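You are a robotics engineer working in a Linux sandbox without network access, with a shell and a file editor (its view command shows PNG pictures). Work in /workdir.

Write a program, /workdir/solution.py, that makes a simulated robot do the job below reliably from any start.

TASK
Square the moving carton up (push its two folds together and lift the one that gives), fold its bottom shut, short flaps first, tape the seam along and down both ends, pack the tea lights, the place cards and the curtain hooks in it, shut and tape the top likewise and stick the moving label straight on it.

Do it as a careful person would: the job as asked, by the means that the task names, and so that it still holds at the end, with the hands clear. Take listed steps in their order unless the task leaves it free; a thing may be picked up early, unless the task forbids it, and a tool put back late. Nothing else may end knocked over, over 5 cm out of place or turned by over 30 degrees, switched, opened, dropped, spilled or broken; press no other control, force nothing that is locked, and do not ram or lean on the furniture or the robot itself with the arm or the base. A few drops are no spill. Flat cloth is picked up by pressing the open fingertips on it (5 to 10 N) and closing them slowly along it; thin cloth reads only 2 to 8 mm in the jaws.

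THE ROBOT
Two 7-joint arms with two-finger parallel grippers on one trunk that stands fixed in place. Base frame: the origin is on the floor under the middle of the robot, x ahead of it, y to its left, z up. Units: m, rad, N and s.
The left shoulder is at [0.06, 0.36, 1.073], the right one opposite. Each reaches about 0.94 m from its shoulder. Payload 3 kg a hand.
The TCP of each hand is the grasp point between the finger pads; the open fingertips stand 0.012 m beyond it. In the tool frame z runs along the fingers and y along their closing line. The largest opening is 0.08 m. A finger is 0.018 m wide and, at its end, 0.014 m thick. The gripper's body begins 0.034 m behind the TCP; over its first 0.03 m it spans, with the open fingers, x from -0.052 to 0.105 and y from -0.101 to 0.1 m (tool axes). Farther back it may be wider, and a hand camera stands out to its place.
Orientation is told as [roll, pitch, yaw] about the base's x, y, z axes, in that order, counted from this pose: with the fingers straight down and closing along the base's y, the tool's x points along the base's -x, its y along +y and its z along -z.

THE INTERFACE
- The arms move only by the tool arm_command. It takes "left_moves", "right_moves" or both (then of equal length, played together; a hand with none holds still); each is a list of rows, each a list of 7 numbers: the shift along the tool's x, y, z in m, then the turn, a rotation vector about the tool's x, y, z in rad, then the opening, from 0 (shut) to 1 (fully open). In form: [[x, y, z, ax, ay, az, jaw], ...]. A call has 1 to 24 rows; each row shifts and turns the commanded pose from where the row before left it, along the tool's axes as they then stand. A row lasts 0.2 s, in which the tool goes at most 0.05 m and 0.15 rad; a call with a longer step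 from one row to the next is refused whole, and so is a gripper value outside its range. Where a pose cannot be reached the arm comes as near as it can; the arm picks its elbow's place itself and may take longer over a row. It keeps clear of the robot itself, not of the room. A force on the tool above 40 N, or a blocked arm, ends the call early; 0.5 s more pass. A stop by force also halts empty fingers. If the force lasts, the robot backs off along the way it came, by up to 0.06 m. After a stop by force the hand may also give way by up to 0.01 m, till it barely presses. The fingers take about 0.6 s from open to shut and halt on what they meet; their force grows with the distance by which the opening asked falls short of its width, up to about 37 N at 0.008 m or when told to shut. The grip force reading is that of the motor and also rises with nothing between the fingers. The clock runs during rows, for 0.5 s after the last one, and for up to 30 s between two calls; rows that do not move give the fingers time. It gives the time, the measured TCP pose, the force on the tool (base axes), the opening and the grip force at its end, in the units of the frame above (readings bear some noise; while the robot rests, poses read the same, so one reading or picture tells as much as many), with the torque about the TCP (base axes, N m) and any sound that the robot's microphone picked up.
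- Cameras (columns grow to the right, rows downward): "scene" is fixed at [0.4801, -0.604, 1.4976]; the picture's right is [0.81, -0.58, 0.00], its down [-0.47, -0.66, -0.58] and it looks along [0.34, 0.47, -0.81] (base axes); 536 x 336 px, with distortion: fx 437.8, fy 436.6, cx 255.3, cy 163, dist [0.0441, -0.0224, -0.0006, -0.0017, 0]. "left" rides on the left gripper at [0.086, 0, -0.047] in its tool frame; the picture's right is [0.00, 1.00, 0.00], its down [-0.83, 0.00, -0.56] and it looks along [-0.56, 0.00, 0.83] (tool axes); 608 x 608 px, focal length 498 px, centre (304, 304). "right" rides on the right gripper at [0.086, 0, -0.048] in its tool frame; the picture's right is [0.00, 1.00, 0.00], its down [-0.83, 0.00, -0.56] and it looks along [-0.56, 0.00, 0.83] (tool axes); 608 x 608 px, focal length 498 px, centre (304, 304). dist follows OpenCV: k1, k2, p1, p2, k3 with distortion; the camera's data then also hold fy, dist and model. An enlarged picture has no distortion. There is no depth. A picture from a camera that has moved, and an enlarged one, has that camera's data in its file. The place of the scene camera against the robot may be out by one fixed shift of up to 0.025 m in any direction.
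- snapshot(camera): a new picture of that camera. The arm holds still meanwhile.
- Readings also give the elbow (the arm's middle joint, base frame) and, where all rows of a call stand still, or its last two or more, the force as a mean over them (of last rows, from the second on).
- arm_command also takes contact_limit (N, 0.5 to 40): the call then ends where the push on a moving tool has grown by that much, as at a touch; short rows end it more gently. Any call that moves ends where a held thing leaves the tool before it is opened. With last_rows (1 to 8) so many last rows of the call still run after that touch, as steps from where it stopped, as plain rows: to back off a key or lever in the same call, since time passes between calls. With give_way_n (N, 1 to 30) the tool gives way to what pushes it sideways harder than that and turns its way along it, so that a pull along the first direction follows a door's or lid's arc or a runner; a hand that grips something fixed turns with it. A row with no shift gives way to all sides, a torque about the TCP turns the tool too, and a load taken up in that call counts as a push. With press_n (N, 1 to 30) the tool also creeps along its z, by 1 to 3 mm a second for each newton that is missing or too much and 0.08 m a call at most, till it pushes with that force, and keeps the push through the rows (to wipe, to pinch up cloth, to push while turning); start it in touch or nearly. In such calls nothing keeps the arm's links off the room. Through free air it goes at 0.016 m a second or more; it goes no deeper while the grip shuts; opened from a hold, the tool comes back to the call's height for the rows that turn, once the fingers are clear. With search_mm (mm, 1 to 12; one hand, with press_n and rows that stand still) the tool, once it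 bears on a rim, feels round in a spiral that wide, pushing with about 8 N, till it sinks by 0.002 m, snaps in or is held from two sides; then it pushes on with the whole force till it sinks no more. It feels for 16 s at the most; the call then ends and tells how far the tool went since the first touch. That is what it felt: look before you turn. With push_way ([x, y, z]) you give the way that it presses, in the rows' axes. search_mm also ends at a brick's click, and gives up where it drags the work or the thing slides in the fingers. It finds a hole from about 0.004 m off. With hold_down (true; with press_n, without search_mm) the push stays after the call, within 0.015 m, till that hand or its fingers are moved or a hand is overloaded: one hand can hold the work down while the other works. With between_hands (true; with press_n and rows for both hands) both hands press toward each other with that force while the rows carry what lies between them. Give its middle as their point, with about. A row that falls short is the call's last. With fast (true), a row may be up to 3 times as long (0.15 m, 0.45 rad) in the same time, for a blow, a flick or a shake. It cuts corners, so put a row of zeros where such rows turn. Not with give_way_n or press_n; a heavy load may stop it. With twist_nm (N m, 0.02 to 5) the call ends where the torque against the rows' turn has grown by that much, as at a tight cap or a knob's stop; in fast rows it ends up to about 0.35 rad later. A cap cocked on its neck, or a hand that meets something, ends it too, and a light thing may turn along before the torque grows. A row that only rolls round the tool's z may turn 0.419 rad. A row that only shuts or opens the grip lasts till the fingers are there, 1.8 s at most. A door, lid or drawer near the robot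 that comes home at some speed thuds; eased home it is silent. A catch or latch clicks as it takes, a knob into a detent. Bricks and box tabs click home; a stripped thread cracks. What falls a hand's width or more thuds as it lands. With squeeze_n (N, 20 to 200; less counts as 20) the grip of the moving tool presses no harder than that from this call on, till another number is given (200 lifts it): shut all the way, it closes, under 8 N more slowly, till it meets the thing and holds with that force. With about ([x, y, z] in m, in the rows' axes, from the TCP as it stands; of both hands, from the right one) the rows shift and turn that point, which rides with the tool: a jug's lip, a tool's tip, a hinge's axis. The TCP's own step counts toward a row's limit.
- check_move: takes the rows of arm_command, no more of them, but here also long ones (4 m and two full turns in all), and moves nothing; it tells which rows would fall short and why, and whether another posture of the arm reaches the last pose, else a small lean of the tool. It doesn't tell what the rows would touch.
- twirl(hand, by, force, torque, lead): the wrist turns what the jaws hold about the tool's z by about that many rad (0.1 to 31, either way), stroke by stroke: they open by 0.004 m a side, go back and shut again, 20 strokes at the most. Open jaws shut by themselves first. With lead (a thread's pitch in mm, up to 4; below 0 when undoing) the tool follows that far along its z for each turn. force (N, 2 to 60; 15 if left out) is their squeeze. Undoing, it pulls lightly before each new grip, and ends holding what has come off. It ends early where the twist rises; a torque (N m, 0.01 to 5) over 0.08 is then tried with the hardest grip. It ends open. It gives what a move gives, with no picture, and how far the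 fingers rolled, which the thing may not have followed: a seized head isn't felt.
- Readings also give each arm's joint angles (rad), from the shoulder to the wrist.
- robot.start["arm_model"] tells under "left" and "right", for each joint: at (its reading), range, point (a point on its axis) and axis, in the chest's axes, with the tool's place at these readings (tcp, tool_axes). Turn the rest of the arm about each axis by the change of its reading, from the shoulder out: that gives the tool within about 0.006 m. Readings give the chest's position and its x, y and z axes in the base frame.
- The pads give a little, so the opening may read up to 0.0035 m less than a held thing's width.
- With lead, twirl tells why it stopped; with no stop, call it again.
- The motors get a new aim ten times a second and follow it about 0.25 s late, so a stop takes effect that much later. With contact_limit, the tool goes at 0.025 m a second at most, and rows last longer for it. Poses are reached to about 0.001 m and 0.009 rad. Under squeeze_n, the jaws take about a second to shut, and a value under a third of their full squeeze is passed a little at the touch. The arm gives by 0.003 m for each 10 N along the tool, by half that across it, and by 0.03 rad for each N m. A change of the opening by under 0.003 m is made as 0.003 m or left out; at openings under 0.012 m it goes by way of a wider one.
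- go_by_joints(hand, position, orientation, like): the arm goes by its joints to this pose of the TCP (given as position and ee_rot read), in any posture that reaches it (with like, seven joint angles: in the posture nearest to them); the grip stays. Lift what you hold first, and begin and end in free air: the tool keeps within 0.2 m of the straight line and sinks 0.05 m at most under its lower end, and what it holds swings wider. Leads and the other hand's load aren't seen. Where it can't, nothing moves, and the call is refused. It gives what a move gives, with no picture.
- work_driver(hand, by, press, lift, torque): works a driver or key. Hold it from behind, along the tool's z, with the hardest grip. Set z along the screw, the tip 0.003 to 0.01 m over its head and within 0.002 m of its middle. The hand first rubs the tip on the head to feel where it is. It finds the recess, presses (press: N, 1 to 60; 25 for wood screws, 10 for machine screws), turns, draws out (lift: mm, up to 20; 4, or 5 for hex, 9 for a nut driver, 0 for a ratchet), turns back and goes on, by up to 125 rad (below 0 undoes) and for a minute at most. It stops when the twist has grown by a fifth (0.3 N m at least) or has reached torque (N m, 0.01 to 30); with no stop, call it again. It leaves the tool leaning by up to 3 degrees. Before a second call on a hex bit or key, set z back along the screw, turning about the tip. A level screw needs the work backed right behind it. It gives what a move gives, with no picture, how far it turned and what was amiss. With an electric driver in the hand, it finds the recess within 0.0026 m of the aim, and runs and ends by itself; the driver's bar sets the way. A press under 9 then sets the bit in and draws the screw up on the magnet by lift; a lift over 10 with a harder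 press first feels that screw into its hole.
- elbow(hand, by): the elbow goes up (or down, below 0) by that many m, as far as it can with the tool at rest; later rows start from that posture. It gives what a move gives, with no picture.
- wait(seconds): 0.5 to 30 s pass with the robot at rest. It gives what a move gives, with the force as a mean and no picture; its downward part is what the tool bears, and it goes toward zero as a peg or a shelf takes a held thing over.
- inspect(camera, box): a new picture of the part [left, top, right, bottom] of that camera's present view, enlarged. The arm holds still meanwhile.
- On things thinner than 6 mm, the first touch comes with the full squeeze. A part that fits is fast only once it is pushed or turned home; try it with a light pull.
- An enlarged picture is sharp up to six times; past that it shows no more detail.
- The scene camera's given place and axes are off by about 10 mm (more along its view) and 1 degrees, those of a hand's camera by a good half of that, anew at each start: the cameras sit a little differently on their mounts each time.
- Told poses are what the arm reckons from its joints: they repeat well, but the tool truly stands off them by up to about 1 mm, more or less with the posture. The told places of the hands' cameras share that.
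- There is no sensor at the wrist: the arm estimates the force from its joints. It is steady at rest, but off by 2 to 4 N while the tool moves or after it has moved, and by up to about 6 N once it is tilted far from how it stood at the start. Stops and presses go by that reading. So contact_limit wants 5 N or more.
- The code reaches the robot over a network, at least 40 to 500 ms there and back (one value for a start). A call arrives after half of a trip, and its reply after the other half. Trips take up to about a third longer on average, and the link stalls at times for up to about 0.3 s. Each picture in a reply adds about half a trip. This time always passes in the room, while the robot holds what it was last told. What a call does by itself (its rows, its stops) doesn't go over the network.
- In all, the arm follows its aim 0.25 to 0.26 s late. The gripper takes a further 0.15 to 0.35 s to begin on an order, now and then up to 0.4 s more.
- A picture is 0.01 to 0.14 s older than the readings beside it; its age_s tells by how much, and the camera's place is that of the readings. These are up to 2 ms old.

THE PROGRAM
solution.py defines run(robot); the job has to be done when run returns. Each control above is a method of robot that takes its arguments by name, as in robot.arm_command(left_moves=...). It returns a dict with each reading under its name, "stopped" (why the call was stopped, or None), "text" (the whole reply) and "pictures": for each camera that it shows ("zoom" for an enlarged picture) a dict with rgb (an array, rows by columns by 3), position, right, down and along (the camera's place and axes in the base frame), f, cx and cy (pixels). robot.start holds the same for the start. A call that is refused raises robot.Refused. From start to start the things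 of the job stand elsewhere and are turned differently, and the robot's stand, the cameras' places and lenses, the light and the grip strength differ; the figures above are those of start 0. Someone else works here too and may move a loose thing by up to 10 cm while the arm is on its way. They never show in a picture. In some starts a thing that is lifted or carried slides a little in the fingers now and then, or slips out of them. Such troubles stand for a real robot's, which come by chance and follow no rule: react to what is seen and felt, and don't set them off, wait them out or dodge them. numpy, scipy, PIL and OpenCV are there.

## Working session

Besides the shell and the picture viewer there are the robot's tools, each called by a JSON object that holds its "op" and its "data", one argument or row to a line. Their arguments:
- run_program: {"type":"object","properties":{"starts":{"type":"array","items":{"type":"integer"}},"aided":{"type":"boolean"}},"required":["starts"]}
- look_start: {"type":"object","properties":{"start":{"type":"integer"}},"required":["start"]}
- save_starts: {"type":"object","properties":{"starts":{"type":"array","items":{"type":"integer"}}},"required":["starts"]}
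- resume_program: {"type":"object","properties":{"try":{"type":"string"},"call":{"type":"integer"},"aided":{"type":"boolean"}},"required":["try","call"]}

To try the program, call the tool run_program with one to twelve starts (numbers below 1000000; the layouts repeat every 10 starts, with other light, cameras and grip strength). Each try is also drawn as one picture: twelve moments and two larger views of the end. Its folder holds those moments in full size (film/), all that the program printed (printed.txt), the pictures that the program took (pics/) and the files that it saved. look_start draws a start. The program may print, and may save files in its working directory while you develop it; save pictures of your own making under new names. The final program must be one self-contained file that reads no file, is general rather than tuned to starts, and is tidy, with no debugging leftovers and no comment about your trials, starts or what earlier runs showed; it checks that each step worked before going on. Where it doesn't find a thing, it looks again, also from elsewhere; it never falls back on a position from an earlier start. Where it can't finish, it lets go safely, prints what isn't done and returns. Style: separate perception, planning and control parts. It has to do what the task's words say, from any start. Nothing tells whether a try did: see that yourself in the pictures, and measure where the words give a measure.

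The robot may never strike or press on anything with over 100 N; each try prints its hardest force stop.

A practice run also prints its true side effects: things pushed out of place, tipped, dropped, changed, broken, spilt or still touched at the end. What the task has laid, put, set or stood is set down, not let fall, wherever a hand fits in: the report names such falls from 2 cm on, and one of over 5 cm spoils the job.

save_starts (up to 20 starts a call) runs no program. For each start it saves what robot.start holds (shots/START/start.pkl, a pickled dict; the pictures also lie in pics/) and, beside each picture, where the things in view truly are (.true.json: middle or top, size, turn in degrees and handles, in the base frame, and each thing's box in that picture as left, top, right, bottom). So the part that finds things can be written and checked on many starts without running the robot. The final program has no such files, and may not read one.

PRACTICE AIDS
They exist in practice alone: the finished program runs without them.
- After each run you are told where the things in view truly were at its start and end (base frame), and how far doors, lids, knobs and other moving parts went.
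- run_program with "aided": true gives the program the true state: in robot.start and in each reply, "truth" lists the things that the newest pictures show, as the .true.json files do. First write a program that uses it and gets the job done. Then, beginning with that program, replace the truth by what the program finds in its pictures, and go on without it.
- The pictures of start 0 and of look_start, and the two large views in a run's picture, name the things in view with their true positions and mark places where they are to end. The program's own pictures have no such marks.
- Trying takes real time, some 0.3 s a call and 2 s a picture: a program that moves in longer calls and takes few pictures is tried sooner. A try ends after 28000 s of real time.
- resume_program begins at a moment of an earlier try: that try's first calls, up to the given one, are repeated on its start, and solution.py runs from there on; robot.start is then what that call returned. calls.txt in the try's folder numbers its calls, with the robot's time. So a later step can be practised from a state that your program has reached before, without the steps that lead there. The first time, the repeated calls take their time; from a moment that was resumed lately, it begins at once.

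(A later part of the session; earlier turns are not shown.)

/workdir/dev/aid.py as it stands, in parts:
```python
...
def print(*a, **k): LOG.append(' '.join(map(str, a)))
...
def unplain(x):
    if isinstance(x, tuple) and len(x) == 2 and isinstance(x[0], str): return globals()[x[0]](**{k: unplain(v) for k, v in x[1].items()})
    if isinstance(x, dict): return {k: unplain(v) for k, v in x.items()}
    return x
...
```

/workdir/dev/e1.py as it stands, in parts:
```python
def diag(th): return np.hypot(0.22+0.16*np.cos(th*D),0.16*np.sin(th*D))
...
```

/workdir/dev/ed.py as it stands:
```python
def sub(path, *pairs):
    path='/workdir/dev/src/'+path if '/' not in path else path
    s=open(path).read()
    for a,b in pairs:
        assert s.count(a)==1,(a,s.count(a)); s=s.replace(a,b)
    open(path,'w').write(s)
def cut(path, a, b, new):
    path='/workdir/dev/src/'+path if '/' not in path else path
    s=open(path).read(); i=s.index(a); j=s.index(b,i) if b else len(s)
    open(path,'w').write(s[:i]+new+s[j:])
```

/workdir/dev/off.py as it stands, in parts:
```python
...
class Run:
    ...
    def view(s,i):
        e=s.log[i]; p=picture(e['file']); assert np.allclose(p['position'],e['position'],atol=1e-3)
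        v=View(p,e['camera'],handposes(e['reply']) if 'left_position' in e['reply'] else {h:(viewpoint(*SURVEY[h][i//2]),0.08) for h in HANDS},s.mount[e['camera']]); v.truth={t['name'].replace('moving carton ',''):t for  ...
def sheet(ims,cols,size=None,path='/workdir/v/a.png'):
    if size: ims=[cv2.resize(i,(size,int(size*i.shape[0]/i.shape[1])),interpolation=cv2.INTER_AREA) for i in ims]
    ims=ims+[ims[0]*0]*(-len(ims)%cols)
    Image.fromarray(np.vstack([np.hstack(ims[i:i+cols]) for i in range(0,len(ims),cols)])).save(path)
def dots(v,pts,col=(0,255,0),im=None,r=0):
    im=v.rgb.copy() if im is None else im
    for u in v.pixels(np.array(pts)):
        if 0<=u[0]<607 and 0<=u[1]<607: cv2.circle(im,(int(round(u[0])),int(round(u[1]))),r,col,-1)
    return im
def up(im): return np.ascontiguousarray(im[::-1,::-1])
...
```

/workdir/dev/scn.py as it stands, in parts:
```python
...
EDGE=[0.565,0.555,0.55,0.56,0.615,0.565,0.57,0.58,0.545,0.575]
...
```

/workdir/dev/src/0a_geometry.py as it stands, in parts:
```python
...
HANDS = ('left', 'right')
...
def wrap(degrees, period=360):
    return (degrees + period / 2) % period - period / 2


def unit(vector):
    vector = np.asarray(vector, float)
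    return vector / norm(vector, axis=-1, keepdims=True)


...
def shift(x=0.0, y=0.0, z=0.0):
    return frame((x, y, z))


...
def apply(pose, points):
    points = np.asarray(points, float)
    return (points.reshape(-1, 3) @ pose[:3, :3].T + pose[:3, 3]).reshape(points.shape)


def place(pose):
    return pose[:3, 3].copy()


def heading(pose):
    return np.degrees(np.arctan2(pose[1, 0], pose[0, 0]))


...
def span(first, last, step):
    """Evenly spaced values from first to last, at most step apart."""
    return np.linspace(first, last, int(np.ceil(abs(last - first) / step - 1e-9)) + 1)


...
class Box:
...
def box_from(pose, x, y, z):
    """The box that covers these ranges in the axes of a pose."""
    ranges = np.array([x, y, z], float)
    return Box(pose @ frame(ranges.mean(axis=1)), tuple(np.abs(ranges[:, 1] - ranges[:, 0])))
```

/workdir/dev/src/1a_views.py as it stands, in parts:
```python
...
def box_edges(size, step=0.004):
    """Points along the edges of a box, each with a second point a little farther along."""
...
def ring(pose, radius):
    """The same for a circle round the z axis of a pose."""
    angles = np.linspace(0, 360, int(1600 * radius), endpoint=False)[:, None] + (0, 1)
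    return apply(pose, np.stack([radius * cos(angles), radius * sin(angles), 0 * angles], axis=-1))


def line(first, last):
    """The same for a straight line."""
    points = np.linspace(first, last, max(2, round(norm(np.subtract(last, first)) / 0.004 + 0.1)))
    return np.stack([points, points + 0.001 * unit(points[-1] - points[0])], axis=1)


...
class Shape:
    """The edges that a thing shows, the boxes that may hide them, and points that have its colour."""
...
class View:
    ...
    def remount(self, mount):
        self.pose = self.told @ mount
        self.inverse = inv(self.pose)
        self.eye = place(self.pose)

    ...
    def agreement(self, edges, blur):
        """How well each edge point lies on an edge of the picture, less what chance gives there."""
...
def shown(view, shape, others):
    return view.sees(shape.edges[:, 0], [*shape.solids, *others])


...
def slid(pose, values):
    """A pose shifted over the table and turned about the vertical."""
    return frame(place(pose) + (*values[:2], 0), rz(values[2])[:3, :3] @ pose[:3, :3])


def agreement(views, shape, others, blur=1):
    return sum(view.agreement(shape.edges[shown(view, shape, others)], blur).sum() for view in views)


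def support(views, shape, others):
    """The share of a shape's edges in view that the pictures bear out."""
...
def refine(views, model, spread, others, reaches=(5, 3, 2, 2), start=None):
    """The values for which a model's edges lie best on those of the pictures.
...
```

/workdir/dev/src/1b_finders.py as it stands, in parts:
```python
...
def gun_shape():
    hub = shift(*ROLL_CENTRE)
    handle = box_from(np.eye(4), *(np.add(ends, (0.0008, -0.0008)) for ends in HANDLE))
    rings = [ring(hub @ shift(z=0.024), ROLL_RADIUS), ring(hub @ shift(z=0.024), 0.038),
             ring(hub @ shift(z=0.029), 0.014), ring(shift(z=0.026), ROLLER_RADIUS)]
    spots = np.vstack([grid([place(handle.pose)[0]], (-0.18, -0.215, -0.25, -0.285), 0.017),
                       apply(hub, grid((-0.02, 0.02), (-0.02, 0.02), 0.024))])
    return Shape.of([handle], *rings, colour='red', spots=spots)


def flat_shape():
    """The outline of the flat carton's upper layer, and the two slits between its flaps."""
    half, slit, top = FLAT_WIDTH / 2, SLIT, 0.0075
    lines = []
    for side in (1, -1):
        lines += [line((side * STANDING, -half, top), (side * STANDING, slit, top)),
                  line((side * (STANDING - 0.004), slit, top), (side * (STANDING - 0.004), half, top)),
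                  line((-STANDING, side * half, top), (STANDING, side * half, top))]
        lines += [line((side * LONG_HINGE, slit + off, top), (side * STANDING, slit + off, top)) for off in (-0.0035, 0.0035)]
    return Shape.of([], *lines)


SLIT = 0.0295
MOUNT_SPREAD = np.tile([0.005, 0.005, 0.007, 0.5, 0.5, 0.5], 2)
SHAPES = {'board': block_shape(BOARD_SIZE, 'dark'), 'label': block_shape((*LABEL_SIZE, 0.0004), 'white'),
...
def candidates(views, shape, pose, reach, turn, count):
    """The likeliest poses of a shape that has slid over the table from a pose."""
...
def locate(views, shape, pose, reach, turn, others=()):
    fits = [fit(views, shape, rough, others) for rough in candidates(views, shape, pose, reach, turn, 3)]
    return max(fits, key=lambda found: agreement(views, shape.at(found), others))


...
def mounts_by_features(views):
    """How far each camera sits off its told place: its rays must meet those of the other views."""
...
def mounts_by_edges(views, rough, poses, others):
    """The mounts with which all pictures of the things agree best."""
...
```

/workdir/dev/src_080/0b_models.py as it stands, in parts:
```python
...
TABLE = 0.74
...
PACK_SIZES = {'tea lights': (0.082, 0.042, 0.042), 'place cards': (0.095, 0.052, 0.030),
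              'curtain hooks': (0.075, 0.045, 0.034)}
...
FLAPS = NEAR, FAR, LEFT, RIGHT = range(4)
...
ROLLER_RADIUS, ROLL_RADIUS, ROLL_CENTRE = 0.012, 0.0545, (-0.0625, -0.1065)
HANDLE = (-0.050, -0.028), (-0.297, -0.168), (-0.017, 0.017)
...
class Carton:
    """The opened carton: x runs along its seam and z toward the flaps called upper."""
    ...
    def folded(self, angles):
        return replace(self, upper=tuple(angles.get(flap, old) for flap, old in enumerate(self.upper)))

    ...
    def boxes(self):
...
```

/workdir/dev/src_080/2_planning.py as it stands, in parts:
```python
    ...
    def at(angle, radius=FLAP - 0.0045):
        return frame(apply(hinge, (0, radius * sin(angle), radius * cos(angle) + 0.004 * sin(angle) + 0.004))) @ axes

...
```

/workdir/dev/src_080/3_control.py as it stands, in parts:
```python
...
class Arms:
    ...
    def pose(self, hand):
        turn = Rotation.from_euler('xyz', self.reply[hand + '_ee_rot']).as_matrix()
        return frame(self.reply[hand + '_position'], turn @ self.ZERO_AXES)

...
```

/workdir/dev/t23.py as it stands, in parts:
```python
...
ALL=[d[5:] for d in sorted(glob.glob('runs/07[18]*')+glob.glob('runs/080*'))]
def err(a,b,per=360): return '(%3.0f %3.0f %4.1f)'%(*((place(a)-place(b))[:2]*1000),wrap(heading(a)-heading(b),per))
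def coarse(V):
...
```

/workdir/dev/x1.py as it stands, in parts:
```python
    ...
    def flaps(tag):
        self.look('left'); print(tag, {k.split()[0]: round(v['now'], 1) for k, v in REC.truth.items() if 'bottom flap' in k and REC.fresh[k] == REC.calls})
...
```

```bash
cd /workdir; cat > dev/t25.py <<'E'
exec(open('dev/t23.py').read())
os.makedirs('dev/cal',exist_ok=True)
for n in ALL[int(sys.argv[1])::2]:
    R=Run(n); q=R.rec['queries'][0]; S=unplain(pickle.loads(q['result'])); F=pickle.loads(R.rec['queries'][1]['result']); R.mount={h:np.eye(4) for h in HANDS}
    V=[R.view(i) for i in q['views']]; x0=mounts_by_features(V); remount(V,x0); P,o=coarse(V)
    T=dict(board=S.board.pose,label=S.label,gun=S.gun,flat=F,**{k:b.pose for k,b in S.packs.items()})
    M=remount(V,mounts_by_edges(V,x0,P,o)); P={k:fit(V,SHAPES[k],p,o) for k,p in P.items()}
    E=locate(V,SHAPES['table edge'],shift(0.6,-0.1,TABLE),0.13,5)
    pickle.dump((M,P),open('dev/cal/%s.pkl'%n,'wb'))
    print(n[-2:],*[k[:3]+err(P[k],T[k],180 if k in PACK_SIZES else 360) for k in P],*['%.2f'%support(V,SHAPES[k].at(p),o) for k,p in P.items()],'edge %.3f %.1f (%.3f)'%(E[0,3],heading(E),EDGE[int(n[-1])]))
E
export OMP_NUM_THREADS=1 OPENBLAS_NUM_THREADS=1; python3 dev/t25.py 0 > /tmp/o1 & python3 dev/t25.py 1 > /tmp/o2; wait; sort /tmp/o1 /tmp/o2 | tr -s ' '
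```

```text
30 boa( 2 0 -0.4) lab( 2 -0 -0.3) tea( 2 1 -0.4) pla( 2 0 -0.4) cur( 2 0 -0.5) gun( 0 3 0.9) fla( 1 -2 0.3) 0.87 0.88 0.86 0.89 0.87 0.79 0.54 edge 0.557 -0.2 (0.565)
31 boa( -1 1 0.3) lab( -2 1 0.5) tea( -1 2 0.3) pla( -2 2 0.2) cur( -1 1 0.2) gun( 4 3 1.5) fla( -1 -0 0.1) 0.84 0.72 0.84 0.87 0.86 0.75 0.50 edge 0.608 -2.6 (0.555)
32 boa( 1 -1 -0.3) lab( 0 -2 -0.3) tea( 1 -0 -0.2) pla( 2 -0 -0.3) cur( 2 -1 -0.4) gun( -4 2 -0.2) fla( -1 -1 -0.2) 0.72 0.83 0.81 0.89 0.84 0.67 0.56 edge 0.557 -0.3 (0.550)
33 boa( 0 2 0.1) lab( -1 1 0.0) tea( 0 2 0.2) pla( 1 2 -0.0) cur( 1 1 -0.1) gun( -0 2 0.5) fla( -1 1 -0.2) 0.83 0.86 0.84 0.88 0.86 0.77 0.56 edge 0.588 5.6 (0.560)
34 boa( -0 1 0.5) lab( -1 0 0.9) tea( -1 -0 0.6) pla( -1 1 0.6) cur( -1 1 0.6) gun( 0 -3 -0.5) fla( -0 -1 0.4) 0.80 0.73 0.82 0.89 0.86 0.73 0.49 edge 0.605 0.0 (0.615)
35 boa( 1 1 -0.1) lab( 1 0 -0.2) tea( 1 1 -0.0) pla( 1 1 -0.1) cur( 1 -0 -0.1) gun( 2 5 1.0) fla( 1 -2 -0.1) 0.87 0.90 0.88 0.89 0.87 0.75 0.52 edge 0.556 -0.2 (0.565)
36 boa( -1 -1 0.0) lab( -1 -1 -0.0) tea( -1 -1 0.0) pla( -1 -1 0.0) cur( -1 -1 -0.1) gun( 1 4 1.5) fla( -2 -2 -1.0) 0.86 0.86 0.87 0.89 0.88 0.76 0.50 edge 0.556 0.1 (0.570)
37 boa( -1 -1 -0.1) lab( -2 -0 -0.1) tea( -1 -0 -0.1) pla( -1 0 -0.2) cur( -1 0 -0.1) gun( -2 -0 0.1) fla( -1 -1 0.2) 0.84 0.88 0.84 0.90 0.87 0.76 0.48 edge 0.555 0.0 (0.580)
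38 boa( 0 1 -0.3) lab( -1 1 -0.3) tea( 0 1 -0.3) pla( -0 1 -0.4) cur( 0 2 -0.3) gun( 1 4 0.5) fla( -0 1 0.2) 0.85 0.84 0.85 0.90 0.88 0.76 0.47 edge 0.556 0.1 (0.545)
39 boa( 1 1 -0.0) lab( 0 1 0.2) tea( 1 1 0.1) pla( 0 2 0.1) cur( 1 1 -0.0) gun( -1 3 1.0) fla( -1 0 0.0) 0.85 0.79 0.84 0.87 0.87 0.76 0.51 edge 0.596 0.7 (0.575)
40 boa( -0 0 -0.4) lab( -0 -0 -0.2) tea( -0 1 -0.2) pla( -1 1 -0.3) cur( -0 1 -0.4) gun( 1 0 1.1) fla( -1 -1 0.5) 0.85 0.82 0.86 0.89 0.86 0.75 0.53 edge 0.613 -3.3 (0.565)
41 boa( 0 -0 0.3) lab( -1 -0 0.2) tea( 0 -1 0.2) pla( 0 -1 0.3) cur( -0 -0 0.2) gun( 5 3 1.4) fla( -0 -1 0.2) 0.86 0.86 0.86 0.90 0.87 0.73 0.55 edge 0.606 -3.2 (0.555)
42 boa( -0 1 -0.1) lab( -1 0 0.0) tea( -0 1 -0.1) pla( -0 1 -0.1) cur( -0 1 -0.1) gun( -3 1 -0.0) fla( -1 0 0.0) 0.85 0.88 0.84 0.91 0.87 0.78 0.54 edge 0.622 -0.1 (0.550)
43 boa( -0 0 0.3) lab( -1 0 0.4) tea( -0 0 0.3) pla( -0 0 0.3) cur( 0 -0 0.3) gun( -0 2 0.3) fla( -1 -1 -0.4) 0.84 0.84 0.85 0.88 0.87 0.74 0.51 edge 0.568 5.5 (0.560)
44 boa( 1 0 0.3) lab( -0 -1 0.4) tea( 0 -0 0.2) pla( 0 0 0.4) cur( 0 0 0.2) gun( -4 1 -0.8) fla( -1 0 0.2) 0.81 0.88 0.83 0.90 0.88 0.73 0.54 edge 0.606 -0.2 (0.615)
45 boa( 0 2 -0.1) lab( -0 2 -0.1) tea( -0 2 0.0) pla( -0 2 -0.0) cur( 0 2 -0.1) gun( 2 4 1.2) fla( -0 1 -0.1) 0.84 0.85 0.87 0.88 0.87 0.74 0.56 edge 0.556 -0.0 (0.565)
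46 boa( 0 -0 -0.2) lab( -1 -1 0.0) tea( -0 0 -0.0) pla( -0 -0 -0.2) cur( 0 -0 -0.4) gun( -0 5 1.5) fla( -1 0 -0.4) 0.79 0.72 0.83 0.84 0.84 0.71 0.49 edge 0.556 -0.0 (0.570)
47 boa( -0 0 -0.0) lab( -1 0 0.1) tea( 0 0 0.0) pla( -0 1 -0.1) cur( -1 1 0.0) gun( -1 1 0.4) fla( 0 -0 0.3) 0.84 0.76 0.83 0.89 0.87 0.78 0.48 edge 0.556 0.1 (0.580)
48 boa( 1 1 -0.5) lab( -0 0 -0.4) tea( 1 1 -0.4) pla( 1 1 -0.5) cur( 1 1 -0.5) gun( -1 4 0.5) fla( -1 1 0.1) 0.86 0.88 0.85 0.90 0.88 0.74 0.52 edge 0.555 -0.1 (0.545)
49 boa( 1 -1 0.1) lab( 1 -1 0.1) tea( 1 -1 -0.1) pla( 1 -2 -0.0) cur( 1 -1 -0.2) gun( -1 5 1.3) fla( 0 -4 0.0) 0.84 0.88 0.85 0.87 0.88 0.78 0.54 edge 0.596 0.8 (0.575)
50 boa( 2 1 -0.4) lab( 1 0 -0.4) tea( 2 1 -0.3) pla( 1 1 -0.5) cur( 2 1 -0.5) gun( 0 4 0.8) fla( 0 -0 0.3) 0.81 0.72 0.83 0.87 0.85 0.72 0.48 edge 0.557 -0.2 (0.565)
51 boa( 1 0 0.2) lab( -0 0 0.2) tea( 1 1 0.2) pla( 0 1 0.3) cur( 0 0 0.1) gun( 3 3 1.1) fla( 1 -1 0.1) 0.87 0.90 0.87 0.90 0.88 0.76 0.55 edge 0.613 -3.3 (0.555)
53 boa( 1 1 0.1) lab( 0 0 0.1) tea( 1 1 0.3) pla( 1 1 0.1) cur( 2 0 0.0) gun( -2 5 0.5) fla( 0 1 -0.3) 0.86 0.87 0.86 0.89 0.86 0.72 0.51 edge 0.569 5.4 (0.560)
54 boa( -1 1 0.6) lab( -1 1 0.7) tea( -1 -0 0.6) pla( -2 0 0.6) cur( -1 1 0.6) gun( 1 -1 -0.3) fla( 0 -0 0.6) 0.86 0.90 0.86 0.91 0.90 0.79 0.54 edge 0.605 0.2 (0.615)
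55 boa( 2 -1 -0.0) lab( 0 -2 0.1) tea( 1 -1 0.2) pla( 1 -1 -0.2) cur( 1 -1 -0.2) gun( 4 5 1.1) fla( 1 2 0.1) 0.83 0.82 0.84 0.87 0.85 0.71 0.49 edge 0.557 -0.0 (0.565)
56 boa( -0 1 -0.1) lab( -0 1 -0.1) tea( -0 1 -0.0) pla( -1 1 -0.1) cur( -0 2 -0.1) gun( -1 3 1.4) fla( -1 -0 -0.6) 0.87 0.87 0.86 0.88 0.88 0.74 0.55 edge 0.555 -0.0 (0.570)
58 boa( 1 0 -0.5) lab( 0 -0 -0.4) tea( 1 0 -0.4) pla( 1 1 -0.5) cur( 1 1 -0.5) gun( -1 5 0.3) fla( 0 1 0.1) 0.86 0.89 0.85 0.89 0.87 0.75 0.51 edge 0.556 -0.1 (0.545)
```

```bash
cd /workdir; cat >> dev/scn.py <<'E'
ALL=[d[5:] for d in sorted(glob.glob('runs/07[18]*')+glob.glob('runs/080*'))]
def Cal(n):
    R=Run(n)
    if os.path.exists('dev/cal/%s.pkl'%n): R.mount,R.P=pickle.load(open('dev/cal/%s.pkl'%n,'rb'))
    return R
def Q(R,kind): return [dict(q,guess=unplain(pickle.loads(q['guess'])),result=unplain(pickle.loads(q['result'])),k=k) for k,q in enumerate(R.rec['queries']) if q['kind']==kind]
def err(a,b,per=360): return '(%3.0f %3.0f %4.1f)'%(*((place(a)-place(b))[:2]*1000),wrap(heading(a)-heading(b),per))
E
cat > dev/t26.py <<'E'
exec(open('dev/scn.py').read())
out=[];ims=[]
for n in ALL[10:]:
    R=Cal(n); V=[R.view(i) for i in list(range(10))+Q(R,'gun')[0]['views']]; G=R.P['gun']
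    def model(x):
        P=slid(G,x); hub=shift(*(np.array(ROLL_CENTRE)+x[3:5]),x[5])
        handle=box_from(np.eye(4),np.add(HANDLE[0],(x[9],-x[9])),np.add(HANDLE[1],(x[10],-x[10])),np.add(HANDLE[2],(x[11],x[12])))
        s=Shape.of([handle],ring(hub@shift(z=0.024),ROLL_RADIUS),ring(hub@shift(z=0.024),0.038),ring(hub@shift(z=0.029),0.014),ring(shift(x[6],x[7],0.026+x[8]),ROLLER_RADIUS))
        if len(s.edges)!=model.n: 
            return None
        return s.at(P)
    def model(x):
        P=slid(G,x); hub=shift(*(np.array(ROLL_CENTRE)+x[3:5]),x[5])
        h0=box_from(np.eye(4),*HANDLE); sc=np.diag([1-2*x[9]/0.022,1-2*x[10]/0.129,1+(x[12]-x[11])/0.034,1]); e=apply(h0.pose@shift(z=(x[11]+x[12])/2)@sc,box_edges(h0.size))
        hb=Box(h0.pose@shift(z=(x[11]+x[12])/2),tuple(np.diag(sc)[:3]*h0.size))
        return Shape(np.vstack([e,ring(hub@shift(z=0.024),ROLL_RADIUS),ring(hub@shift(z=0.024),0.038),ring(hub@shift(z=0.029),0.014),ring(shift(x[6],x[7],0.026+x[8]),ROLLER_RADIUS)]),[hb]).at(P)
    x=refine(V,model,[.01,.01,3]+[.003]*10,[],(3,2,2,2),np.r_[np.zeros(9),.0008,.0008,.0008,-.0008]); out.append(x)
    print(n[-2:],np.round(x[3:]*1000,1),err(slid(G,x),Q(R,'gun')[0]['result']))
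print(np.round(np.median(out,axis=0)[3:]*1000,1))
R=Cal('080_start50'); q=Q(R,'flat')[1]
for i in q['views']:
    v=R.view(i); ims+=[up(v.rgb),up(dots(v,SHAPES['flat'].at(R.P['flat']).edges[:,0]))]
sheet(ims,2,900)
E
python3 dev/t26.py
```

```text
40 [-3.1 -1.4  0.5 -3.6 -0.3 -1.6  1.1  0.   1.2 -2.8] ( -0  -5 -0.2)
41 [-1.5 -0.4 -0.5 -2.1 -1.5 -1.7  1.   1.   0.6 -1.8] (  3   1  0.6)
42 [-1.4 -0.1  0.4 -1.6 -0.4 -1.   0.9  0.6 -0.6 -2.1] ( -2   1  0.3)
43 [-1.1 -0.3  0.1 -2.1 -0.9 -1.1  1.6  1.   1.8 -2.1] ( -0   1  0.3)
44 [ 0.7  0.3 -0.3 -1.7 -0.3 -1.2  0.4  1.2  0.2 -0.5] ( -3   2 -0.8)
45 [-1.1 -0.2 -1.8 -1.4 -1.8 -2.3  1.3  0.7 -1.2 -2. ] (  2   2  0.8)
46 [-3.3 -1.9  0.  -4.2 -2.2 -2.   1.2  0.1  1.6 -3.9] (  1  -1 -0.1)
47 [ 0.2 -0.3  0.6 -1.  -1.5 -0.1  1.6  0.5 -0.9 -0.6] ( -1   3  0.9)
48 [-1.2  0.2 -0.  -2.4 -0.9 -1.   1.5  0.7  4.1 -1.4] ( -1   3  0.3)
49 [-3.2 -1.4 -0.2 -4.3 -1.9 -1.2  1.3  0.2  1.1 -3.8] (  0  -1 -0.2)
50 [-2.6 -1.4  0.3 -2.7 -1.4 -1.8  1.2  0.2  1.2 -2.7] ( -0  -0 -0.1)
51 [-1.  -0.6 -0.5 -0.7 -1.9 -1.7  1.2  0.8  0.  -2.3] (  3   2  0.8)
53 [-1.6  0.  -0.5 -2.4 -0.7 -2.1  1.1  0.9  4.3 -2. ] ( -2   2 -0.1)
54 [-0.6 -0.4  0.8 -0.7 -0.9 -0.7  2.   0.1  0.3 -0.8] (  2   1  0.3)
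55 [-1.2 -0.4 -1.5 -1.7 -1.4 -2.4  1.4  1.  -0.7 -3.6] (  4   3  0.7)
56 [-3.8 -1.5  0.5 -3.9 -0.  -2.8  1.2  0.3  1.5 -3.8] ( -0  -3 -0.3)
58 [-1.1 -0.2 -0.4 -2.2 -1.5 -1.2  1.5  1.   3.6 -2.2] ( -0   4  0.4)
[-1.2 -0.4 -0.  -2.1 -1.4 -1.6  1.2  0.7  1.1 -2.1]
```

View /workdir/v/a.png

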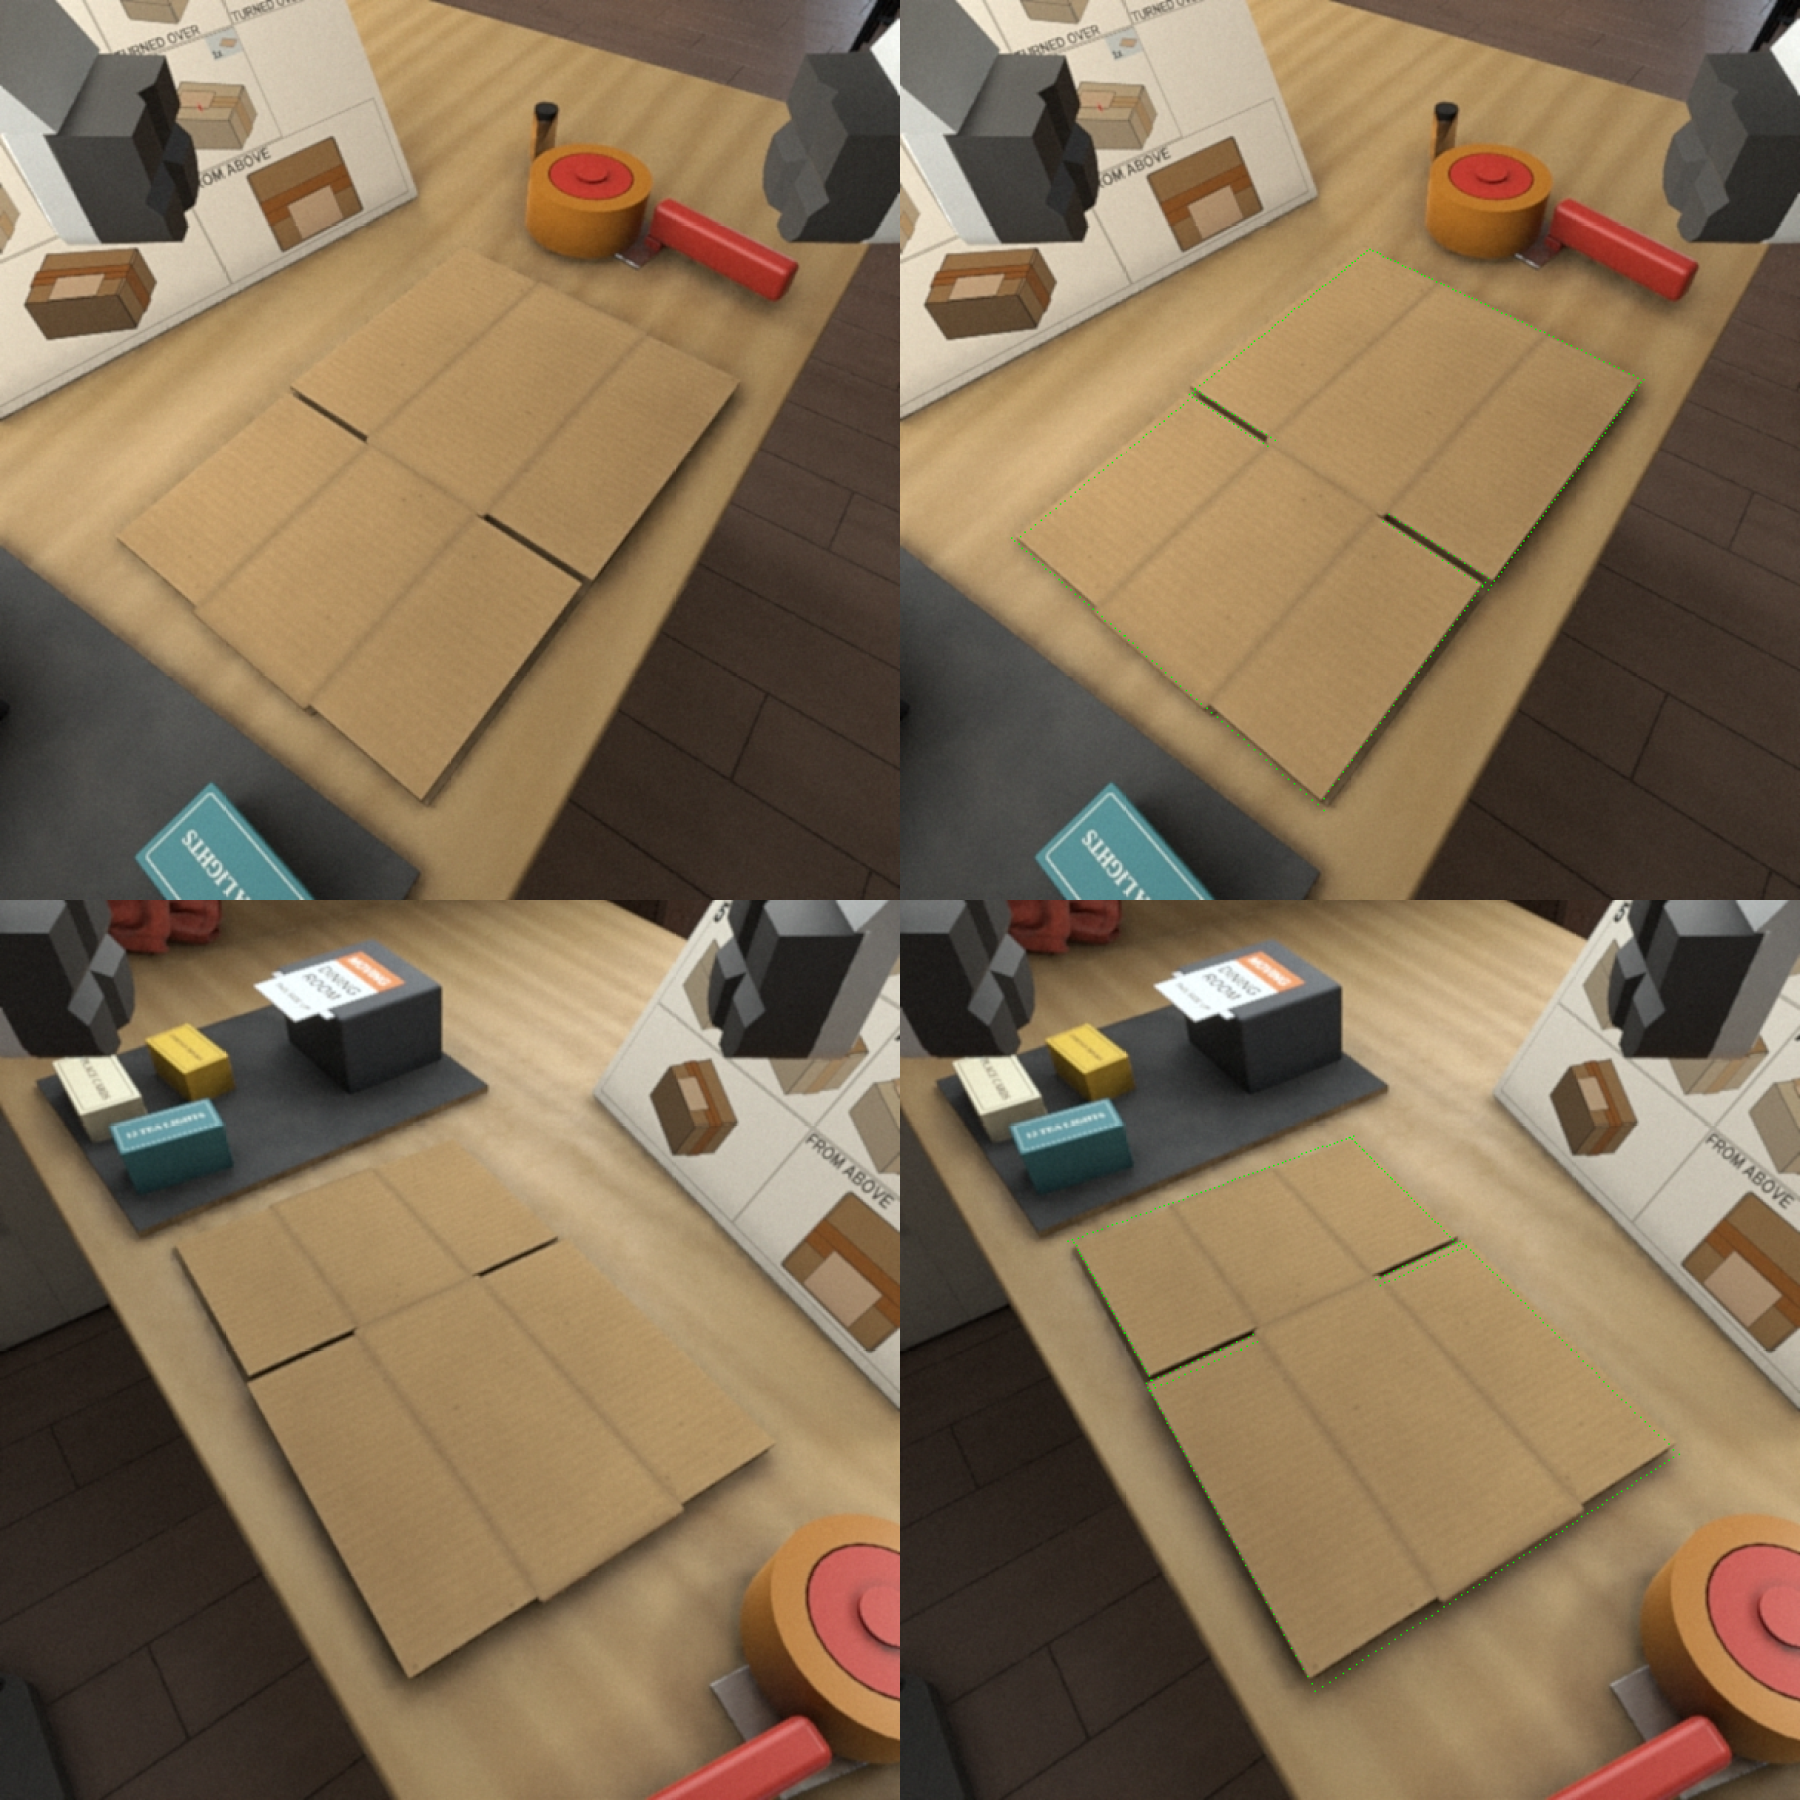

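```bash
cd /workdir; cat > dev/t27.py <<'E'
exec(open('dev/scn.py').read())
def seg(a,b,n):
    p=np.linspace(a,b,n); return np.stack([p,p+0.001*unit(p[-1]-p[0])],1)
def mk(x):
    yl,ylf,ys1,ys2,yrf,yr,zl,zc,zr,xs,xl=x+np.array([0.1915,0.1875,0.033,0.026,-0.1885,-0.1915,0.005,0.009,0.008,0.127,0.131])
    L=[seg((-.047,yl,zl),(.047,yl,zl),20),seg((-.051,yr,zr),(.051,yr,zr),20)]
    for s in (1,-1):
        L+=[seg((s*.05,ylf,zl),(s*xs,ylf,zl),20),seg((s*xs,ylf,zl),(s*xs,ys1,zc),40),seg((s*xs,ys1,zc),(s*.05,ys1,zc),20),seg((s*.053,ys2,zc),(s*xl,ys2,zc),20),seg((s*xl,ys2,zc),(s*xl,yrf,zr),50),seg((s*xl,yrf,zr),(s*.053,yrf,zr),20)]
    return Shape.of([],*L)
out=[]
for n in ALL[10:]:
    R=Cal(n); V=[R.view(i) for i in list(range(10))+Q(R,'flat')[1]['views']]; F=Q(R,'flat')[0]['result']
    x=refine(V,lambda x: mk(x[3:]).at(slid(F,x)),[.0005,.0005,3]+[.004]*11,[],(4,3,3,2,2,2)); out.append(x)
    print(n[-2:],np.round(x[3:]*1000,1),np.round(x[2],1),'%.2f'%support(V,mk(x[3:]).at(slid(F,x)),[]))
print(np.round(np.median(out,axis=0)[3:]+np.array([0.1915,0.1875,0.033,0.026,-0.1885,-0.1915,0.005,0.009,0.008,0.127,0.131]),4).tolist())
E
python3 dev/t27.py
```

```text
40 [-0.1  0.1 -1.2  0.8 -1.5 -2.2  0.8  1.4  2.7  1.4  1.5] 0.4 0.77
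41 [-0.8 -0.7 -1.2  0.6 -0.1 -0.7  1.3  2.1  3.   1.1  0.9] 0.0 0.77
42 [-0.2 -0.1 -0.3  1.  -0.2 -0.2  1.4  3.   2.8  1.2  1.3] -0.1 0.81
43 [-1.1 -1.  -1.3  0.3  0.1 -0.3  1.5  3.2  4.4  1.1  1.1] -0.2 0.77
44 [-0.3 -0.4 -0.   2.   1.1  0.8  1.9  3.7  2.8  0.8  0.9] 0.1 0.77
45 [1.5 1.6 1.  2.5 1.6 1.1 0.6 1.4 2.1 1.4 1.5] -0.2 0.80
46 [-0.4 -0.  -0.1  2.4  1.2  1.   1.5  2.7  3.6  1.1  1.1] -0.5 0.73
47 [-0.   0.1 -0.7  1.2 -0.  -0.6  1.5  3.1  4.1  1.5  1.4] 0.2 0.77
48 [0.5 0.5 0.4 2.1 0.9 1.5 1.7 3.5 3.2 1.  0.9] -0.0 0.76
49 [-0.7 -0.6 -1.   0.6  1.2  0.4  1.6  4.4  4.1  0.6  0.7] -0.0 0.78
50 [0.6 0.8 0.3 2.9 2.1 1.5 1.8 3.4 3.9 1.  1. ] 0.2 0.73
51 [-0.3 -0.1 -0.3  0.9 -0.3  0.3  1.3  2.4  2.6  0.9  0.7] -0.1 0.79
53 [-0.2 -0.2  0.6  2.   2.2  1.8  1.5  3.   3.8  0.7  0.8] -0.4 0.78
54 [-0.4 -0.4 -1.   0.5 -0.6 -1.2  1.7  3.3  4.4  1.2  1.3] 0.4 0.81
55 [-1.  -0.6  0.   1.8  1.9  1.3  1.4  3.   3.2  0.7  0.6] -0.1 0.80
56 [ 0.5  0.6  0.3  1.7  0.3 -0.   1.2  2.1  2.3  1.3  1.6] -0.5 0.80
58 [0.3 0.2 0.4 2.3 2.3 1.9 1.6 3.6 4.  0.7 0.5] 0.1 0.76
[0.1913, 0.1874, 0.0329, 0.0277, -0.1876, -0.1911, 0.0065, 0.012, 0.0112, 0.1281, 0.132]
```

```bash
cd /workdir; python3 - <<'E'
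exec(open('dev/ed.py').read())
cut('1b_finders.py','def flat_shape():','MOUNT_SPREAD','''def flat_shape():
    """The outline of the flat carton's upper layer: a short and a long wall, each with two flaps."""
    lines = []
    for body, reach, fold, flap, slit, low in ((0.047, 0.128, 0.1913, 0.1875, 0.0329, 0.0065),
                                               (0.051, 0.132, -0.1913, -0.1875, 0.0277, 0.0112)):
        lines.append(line((-body, fold, low), (body, fold, low)))
        for side in (1, -1):
            corners = np.array([(body, flap, low), (reach, flap, low), (reach, slit, 0.012), (body, slit, 0.012)])
            lines += [line(*ends) for ends in itertools.pairwise(corners * (side, 1, 1))]
    return Shape.of([], *lines)


''')
sub('1b_finders.py',("*(np.add(ends, (0.0008, -0.0008)) for ends in HANDLE))","*(np.add(ends, (0.001, -0.001)) for ends in HANDLE))"),
("ring(shift(z=0.026), ROLLER_RADIUS)","ring(shift(z=0.025), ROLLER_RADIUS)"))
open('dev/src/1b_finders.py','a').write('''

def carton_shape(carton):
    return Shape.of(carton.boxes())


def fit_carton(views, carton, others, reaches):
    def changed_by(values):
        return Carton(slid(carton.pose, values), carton.corner + values[3], tuple(carton.upper + values[4:]), carton.lower)

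    return changed_by(refine(views, lambda values: carton_shape(changed_by(values)),
                             (0.01, 0.01, 5, 3, 6, 6, 6, 6), others, reaches))


def scan_flaps(views, carton, others, expected):
    """Try each upper flap at all angles; one that does not show stays as expected."""
    for flap in (LEFT, RIGHT, NEAR, FAR):
        def merit(angle):
            score = agreement(views, carton_shape(carton.folded({flap: angle})), others, 2)
            return score - 3 * np.tanh(abs(angle - expected[flap]) / 30)

        carton = carton.folded({flap: max([carton.upper[flap], *span(-40, 92, 4)], key=merit)})
    return carton


def find_carton(views, guess, others=()):
    shape = carton_shape(replace(guess, pose=np.eye(4)))
    poses = [*candidates(views, shape, guess.pose, 0.025, 10, 1), *candidates(views, shape, guess.pose, 0.12, 30, 2)]
    fits = [fit_carton(views, replace(guess, pose=pose), others, (8, 6, 4)) for pose in poses]
    best = max(fits, key=lambda carton: agreement(views, carton_shape(carton), others, 2))
    return fit_carton(views, scan_flaps(views, best, others, guess.upper), others, (4, 3, 2, 2))
''')
E
cat > dev/t28.py <<'E'
exec(open('dev/scn.py').read())
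for n in [a for a in ALL if a[-2:] in sys.argv[1:]]:
    R=Cal(n); S=Q(R,'scene')[0]['result']
    for q in Q(R,'carton'):
        V=[R.view(i) for i in q['views']]; t=time.time(); C=find_carton(V,q['guess']); T=q['result']
        print(n[-2:],'%2d'%q['k'],R.log[q['views'][0]]['tag'][:12].ljust(12),len(V),err(C.pose,T.pose),'c%3.0f%+.0f'%(T.corner,C.corner-T.corner),' '.join('%3d%+3.0f'%(q['seen'][f],C.upper[f]-q['seen'][f]) if f in q['seen'] else '   %3.0f'%C.upper[f] for f in FLAPS),'s %.2f'%support(V,carton_shape(C),[]),'%.1fs'%(time.time()-t))
E
export OMP_NUM_THREADS=1 OPENBLAS_NUM_THREADS=1; python3 dev/t28.py 50 > /tmp/o1 & python3 dev/t28.py 47 > /tmp/o2; wait; cat /tmp/o1 /tmp/o2
```

```text
50  6 square the c 2 (  0  -0 -0.0) c100-2   0 -1   0 -2   0 +0   0 +1 s 0.51 2.7s
50  7 turn the car 2 ( -0   1 -0.2) c 96-1   0 +0   0 -2   0 +0   0 +0 s 0.53 2.5s
50  8 fold the bot 2 (  2   1 -1.1) c 88+1   0 -1  57 +1   0 +0  -1 +1 s 0.54 2.2s
50  9 fold the bot 2 (  1   2  0.0) c 91-0  57 -0  57 +1   0 +0  -1 -0 s 0.53 2.2s
50 10 fold the bot 1 (  2   1 -1.6) c 92+1  92-83  92 +2   0 +1  -3+11 s 0.61 1.0s
50 11 fold the bot 2 (  0   1 -0.3) c 92-0  88-45  83 +1  37 -2  -1 +1 s 0.55 2.1s
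50 12 fold the bot 2 (  2  -1 -0.0) c 92+0  88-43  83 +1  36 -1  -1 +1 s 0.58 2.1s
50 13 fold the bot 2 (  2   1 -0.4) c 90+0  87 -0  87 +1  51 -2  49 -3 s 0.56 2.0s
50 16 tape the bot 1 (  2  -1 -0.5) c 90+0  87 +0  87 +0  51 -5  49 -2 s 0.56 1.1s
50 17 tape the bot 1 (  3   0 -1.4) c 90+0  90-106  90 -8  90 -1  90 +0 s 0.53 1.1s
50 18 tape the bot 2 (  2   1 -0.0) c 90+0  90-106  90-50  90-43  90-15 s 0.50 2.2s
50 19 turn the car 2 (  2  -1 -0.4) c 90+0   0 -2     -0   0 -2   0 +1 s 0.63 2.1s
50 20 spread the l 2 (  2   2 -0.2) c 90+0   0 -2     -0 -27 -1 -28 -1 s 0.68 2.2s
50 22 pack the thr 2 (  3   1  0.2) c 90+0   0 -2     -1 -27 -0 -28 -1 s 0.69 2.1s
50 24 pack the thr 2 (  2   1  0.1) c 90+0   0 -2     -1 -27 -0 -28 -0 s 0.66 2.1s
50 27 pack the thr 2 (  2   1  0.1) c 90+0   0 -1     -2 -27 -0 -28 -1 s 0.67 2.1s
50 28 fold the top 2 (  2   1  0.4) c 90+0   0 -2     59 -27 -0 -28 -0 s 0.65 2.0s
50 29 fold the top 2 (  2   1  0.3) c 90-0  57 +1     59 -27 -0 -28 -0 s 0.66 1.9s
50 30 fold the top 1 (  2   1  0.2) c 90+0  92 -1  92 +2 -27 +0 -28 +6 s 0.66 0.9s
50 31 fold the top 2 (  2   1  0.1) c 90+0  86 -0     88  37 +1 -28 -0 s 0.66 1.9s
50 32 fold the top 2 (  2   1  0.3) c 90+0  87 -0     90  50 +1  49 +0 s 0.62 1.8s
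50 35 tape the top 1 (  2   1  0.1) c 90+0  87 -1  87 +2  50 +3  49 +0 s 0.65 1.0s
50 36 tape the top 1 (  0   3 -0.5) c 90+2  90 -5  90 -5  90 -2  90 -1 s 0.54 0.9s
50 37 tape the top 2 (  2   1  0.3) c 90+0  89-99     37  90 +2  90-18 s 0.49 1.8s
47  6 square the c 2 ( -1  -3 -0.1) c100-2   0-13   0 -2   0 +0   0 -0 s 0.52 2.5s
47  7 turn the car 2 ( -1   1  0.0) c 95-0   0 -0   0 -2   0 +2   0 -1 s 0.57 2.4s
47  8 fold the bot 2 (  0   2  0.1) c 88-0   0 -1  58 +0   0 +2  -1 -1 s 0.59 2.2s
47  9 fold the bot 2 (  1   1  0.6) c 90-0  58 -0  58 +1   0 +2  -1 -1 s 0.60 2.1s
47 10 fold the bot 1 ( -0   1 -0.5) c 88+0  93-75  92 -0  -1 +2  -3 +7 s 0.63 0.9s
47 11 fold the bot 2 (  1  -2  0.3) c 88+0  83-34  88 +0  38 -1  -1 +1 s 0.58 2.1s
47 12 fold the bot 2 (  0  -1  0.1) c 88+0  83-26  88 +0  38 -0  -1 +0 s 0.59 2.1s
47 13 fold the bot 2 (  0   0  0.3) c 88+0  88 -1  88 -1  52 -1  50 -2 s 0.60 2.0s
47 16 tape the bot 1 (  1  -2 -0.1) c 88+0  88 -1  88 +1  52 -6  50 -2 s 0.64 1.1s
47 17 tape the bot 1 (  1   0 -0.1) c 88-0  90-110  90 -8  90 -1  90 +0 s 0.56 1.1s
47 18 tape the bot 2 (  1   1  0.5) c 88-0  90-99  89 -7  90-41  90-94 s 0.51 2.2s
47 19 turn the car 2 (  0  -1  0.2) c 92-0   0 -1     -1   1 -2   1 +1 s 0.64 2.1s
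47 21 spread the l 2 (  0  -0  0.2) c 92-0   0 -1     -1 -28 -1 -27 -1 s 0.71 2.2s
47 23 pack the thr 2 (  1  -0  0.3) c 92+0   0 -1     -2 -28 -0 -27 -1 s 0.70 2.0s
47 25 pack the thr 2 (  1   0  0.3) c 92+0   0 -1     -2 -28 -0 -27 -1 s 0.67 2.0s
47 28 pack the thr 2 (  0  -0  0.3) c 92-0   0 -1     -2 -28 -0 -27 -0 s 0.69 2.0s
47 29 fold the top 2 (  1  -0  0.6) c 92-0   0 -1     60 -28 -1 -27 -1 s 0.70 2.0s
47 30 fold the top 2 ( -0  -0  0.5) c 92-0  58 +3     59 -28 -0 -27 -1 s 0.72 2.0s
47 31 fold the top 1 (  1  -0  0.7) c 92-0  92-106  92 +3 -28 -0 -27 +3 s 0.63 0.9s
47 32 fold the top 2 (  1   1  0.3) c 92-0  88 -0     85  39 +0 -27 -1 s 0.70 1.8s
47 33 fold the top 2 (  1  -0  0.3) c 92-0  88 -2     90  52 +1  49 +0 s 0.67 1.8s
47 36 tape the top 1 (  2  -0  0.4) c 92-1  88-102  88 +2  52 +3  49 +0 s 0.65 1.0s
47 37 tape the top 1 ( -0   1 -0.1) c 92+0  90-103  90 -6  90 -0  90 +1 s 0.60 0.9s
47 38 tape the top 2 (  0   0  0.2) c 92+0  89 -7     35  90 +4  90-17 s 0.48 1.7s
```

```bash
cd /workdir; cat > dev/t29.py <<'E'
exec(open('dev/scn.py').read())
out=[]; A=span(-40,92,4)
for n in [a for a in ALL if a[-2:] in sys.argv[2:]]:
    R=Cal(n)
    for q in Q(R,'carton'):
        V=[R.view(i) for i in q['views']]; T=q['result']; C=fit_carton(V,T,[],(3,2,2))
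        for f in FLAPS:
            cur=[]
            for a in [C.upper[f],*A]:
                s=carton_shape(C.folded({f:a})); E=[s.edges[shown(v,s,[])] for v in V]
                g=[np.concatenate([v.agreement(e,b) for v,e in zip(V,E)]) for b in (1,2)]
                cur.append([len(g[0]),g[0].sum(),g[1].sum(),np.minimum(g[1],0.25).sum()])
            out.append((n[-2:],q['k'],len(V),f,T.upper,np.array(cur)))
pickle.dump(out,open(sys.argv[1],'wb'))
E
export OMP_NUM_THREADS=1 OPENBLAS_NUM_THREADS=1; python3 dev/t29.py /tmp/c1 50 42 53 54 & python3 dev/t29.py /tmp/c2 47 49 51 48; wait
cat > dev/t30.py <<'E'
import pickle,numpy as np
D=pickle.load(open('/tmp/c1','rb'))+pickle.load(open('/tmp/c2','rb')); A=np.linspace(-40,92,34)
for col in (1,2,3):
  for c in (0,0.05,0.1,0.15,0.2):
    res={}
    for n,k,nv,f,T,cur in D:
        if nv<2 or (f<2 and max(T[2:])>25): continue
        s=cur[:,col]-c*cur[:,0]; far=np.abs(A-T[f])>16; m=s[0]-s[1:][far].max()
        res.setdefault(('S' if f<2 else 'L')+str(int(min((-28,0,38,50,58,90),key=lambda a:abs(a-T[f])))),[]).append(m)
    print(col,c,' '.join('%s:%4.0f/%3.0f'%(k,min(v),np.median(v)) for k,v in sorted(res.items())))
E
python3 dev/t30.py
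```

```text
1 0 L-28:  36/ 95 L0:  -4/ 27 L38:   2/ 28 L50:   1/ 34 L90: -39/-17 S0:   4/ 54 S58:  19/ 45
1 0.05 L-28:  24/ 78 L0: -12/ 22 L38:   9/ 32 L50:  -3/ 34 L90: -43/-16 S0:  -2/ 51 S58:  18/ 49
1 0.1 L-28:  12/ 63 L0: -28/ 11 L38:  16/ 37 L50:  -8/ 30 L90: -50/-18 S0:  -8/ 44 S58:  17/ 49
1 0.15 L-28:  -3/ 44 L0: -50/  1 L38:  19/ 39 L50: -13/ 26 L90: -56/-21 S0: -14/ 36 S58:  16/ 49
1 0.2 L-28: -20/ 27 L0: -73/-11 L38:  19/ 45 L50: -17/ 22 L90: -63/-26 S0: -22/ 27 S58:  15/ 46
2 0 L-28:  58/120 L0:  26/ 83 L38:  25/ 60 L50:   6/ 65 L90: -41/-18 S0:  28/ 89 S58:  44/ 56
2 0.05 L-28:  51/107 L0:  36/ 83 L38:  38/ 65 L50:  25/ 66 L90: -45/-19 S0:  28/ 83 S58:  45/ 56
2 0.1 L-28:  39/ 92 L0:  28/ 74 L38:  41/ 67 L50:  37/ 73 L90: -49/-17 S0:  22/ 76 S58:  44/ 54
2 0.15 L-28:  20/ 76 L0:  16/ 64 L38:  41/ 65 L50:  35/ 73 L90: -54/-19 S0:  16/ 69 S58:  42/ 51
2 0.2 L-28:   1/ 58 L0:   4/ 55 L38:  41/ 65 L50:  30/ 69 L90: -60/-22 S0:  10/ 60 S58:  39/ 50
3 0 L-28:  35/ 69 L0:  18/ 53 L38:   9/ 34 L50:   5/ 37 L90: -27/-10 S0:  16/ 52 S58:  21/ 31
3 0.05 L-28:  24/ 57 L0:   8/ 46 L38:  15/ 40 L50:  20/ 44 L90: -25/ -9 S0:  10/ 46 S58:  20/ 30
3 0.1 L-28:  12/ 40 L0:  -2/ 38 L38:  16/ 40 L50:  20/ 41 L90: -24/-10 S0:   4/ 40 S58:  17/ 28
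3 0.15 L-28:  -8/ 23 L0: -15/ 28 L38:  17/ 37 L50:  16/ 37 L90: -29/-13 S0:  -2/ 32 S58:  15/ 26
3 0.2 L-28: -27/  6 L0: -37/ 15 L38:  18/ 35 L50:  12/ 33 L90: -35/-15 S0: -11/ 25 S58:  12/ 25
```

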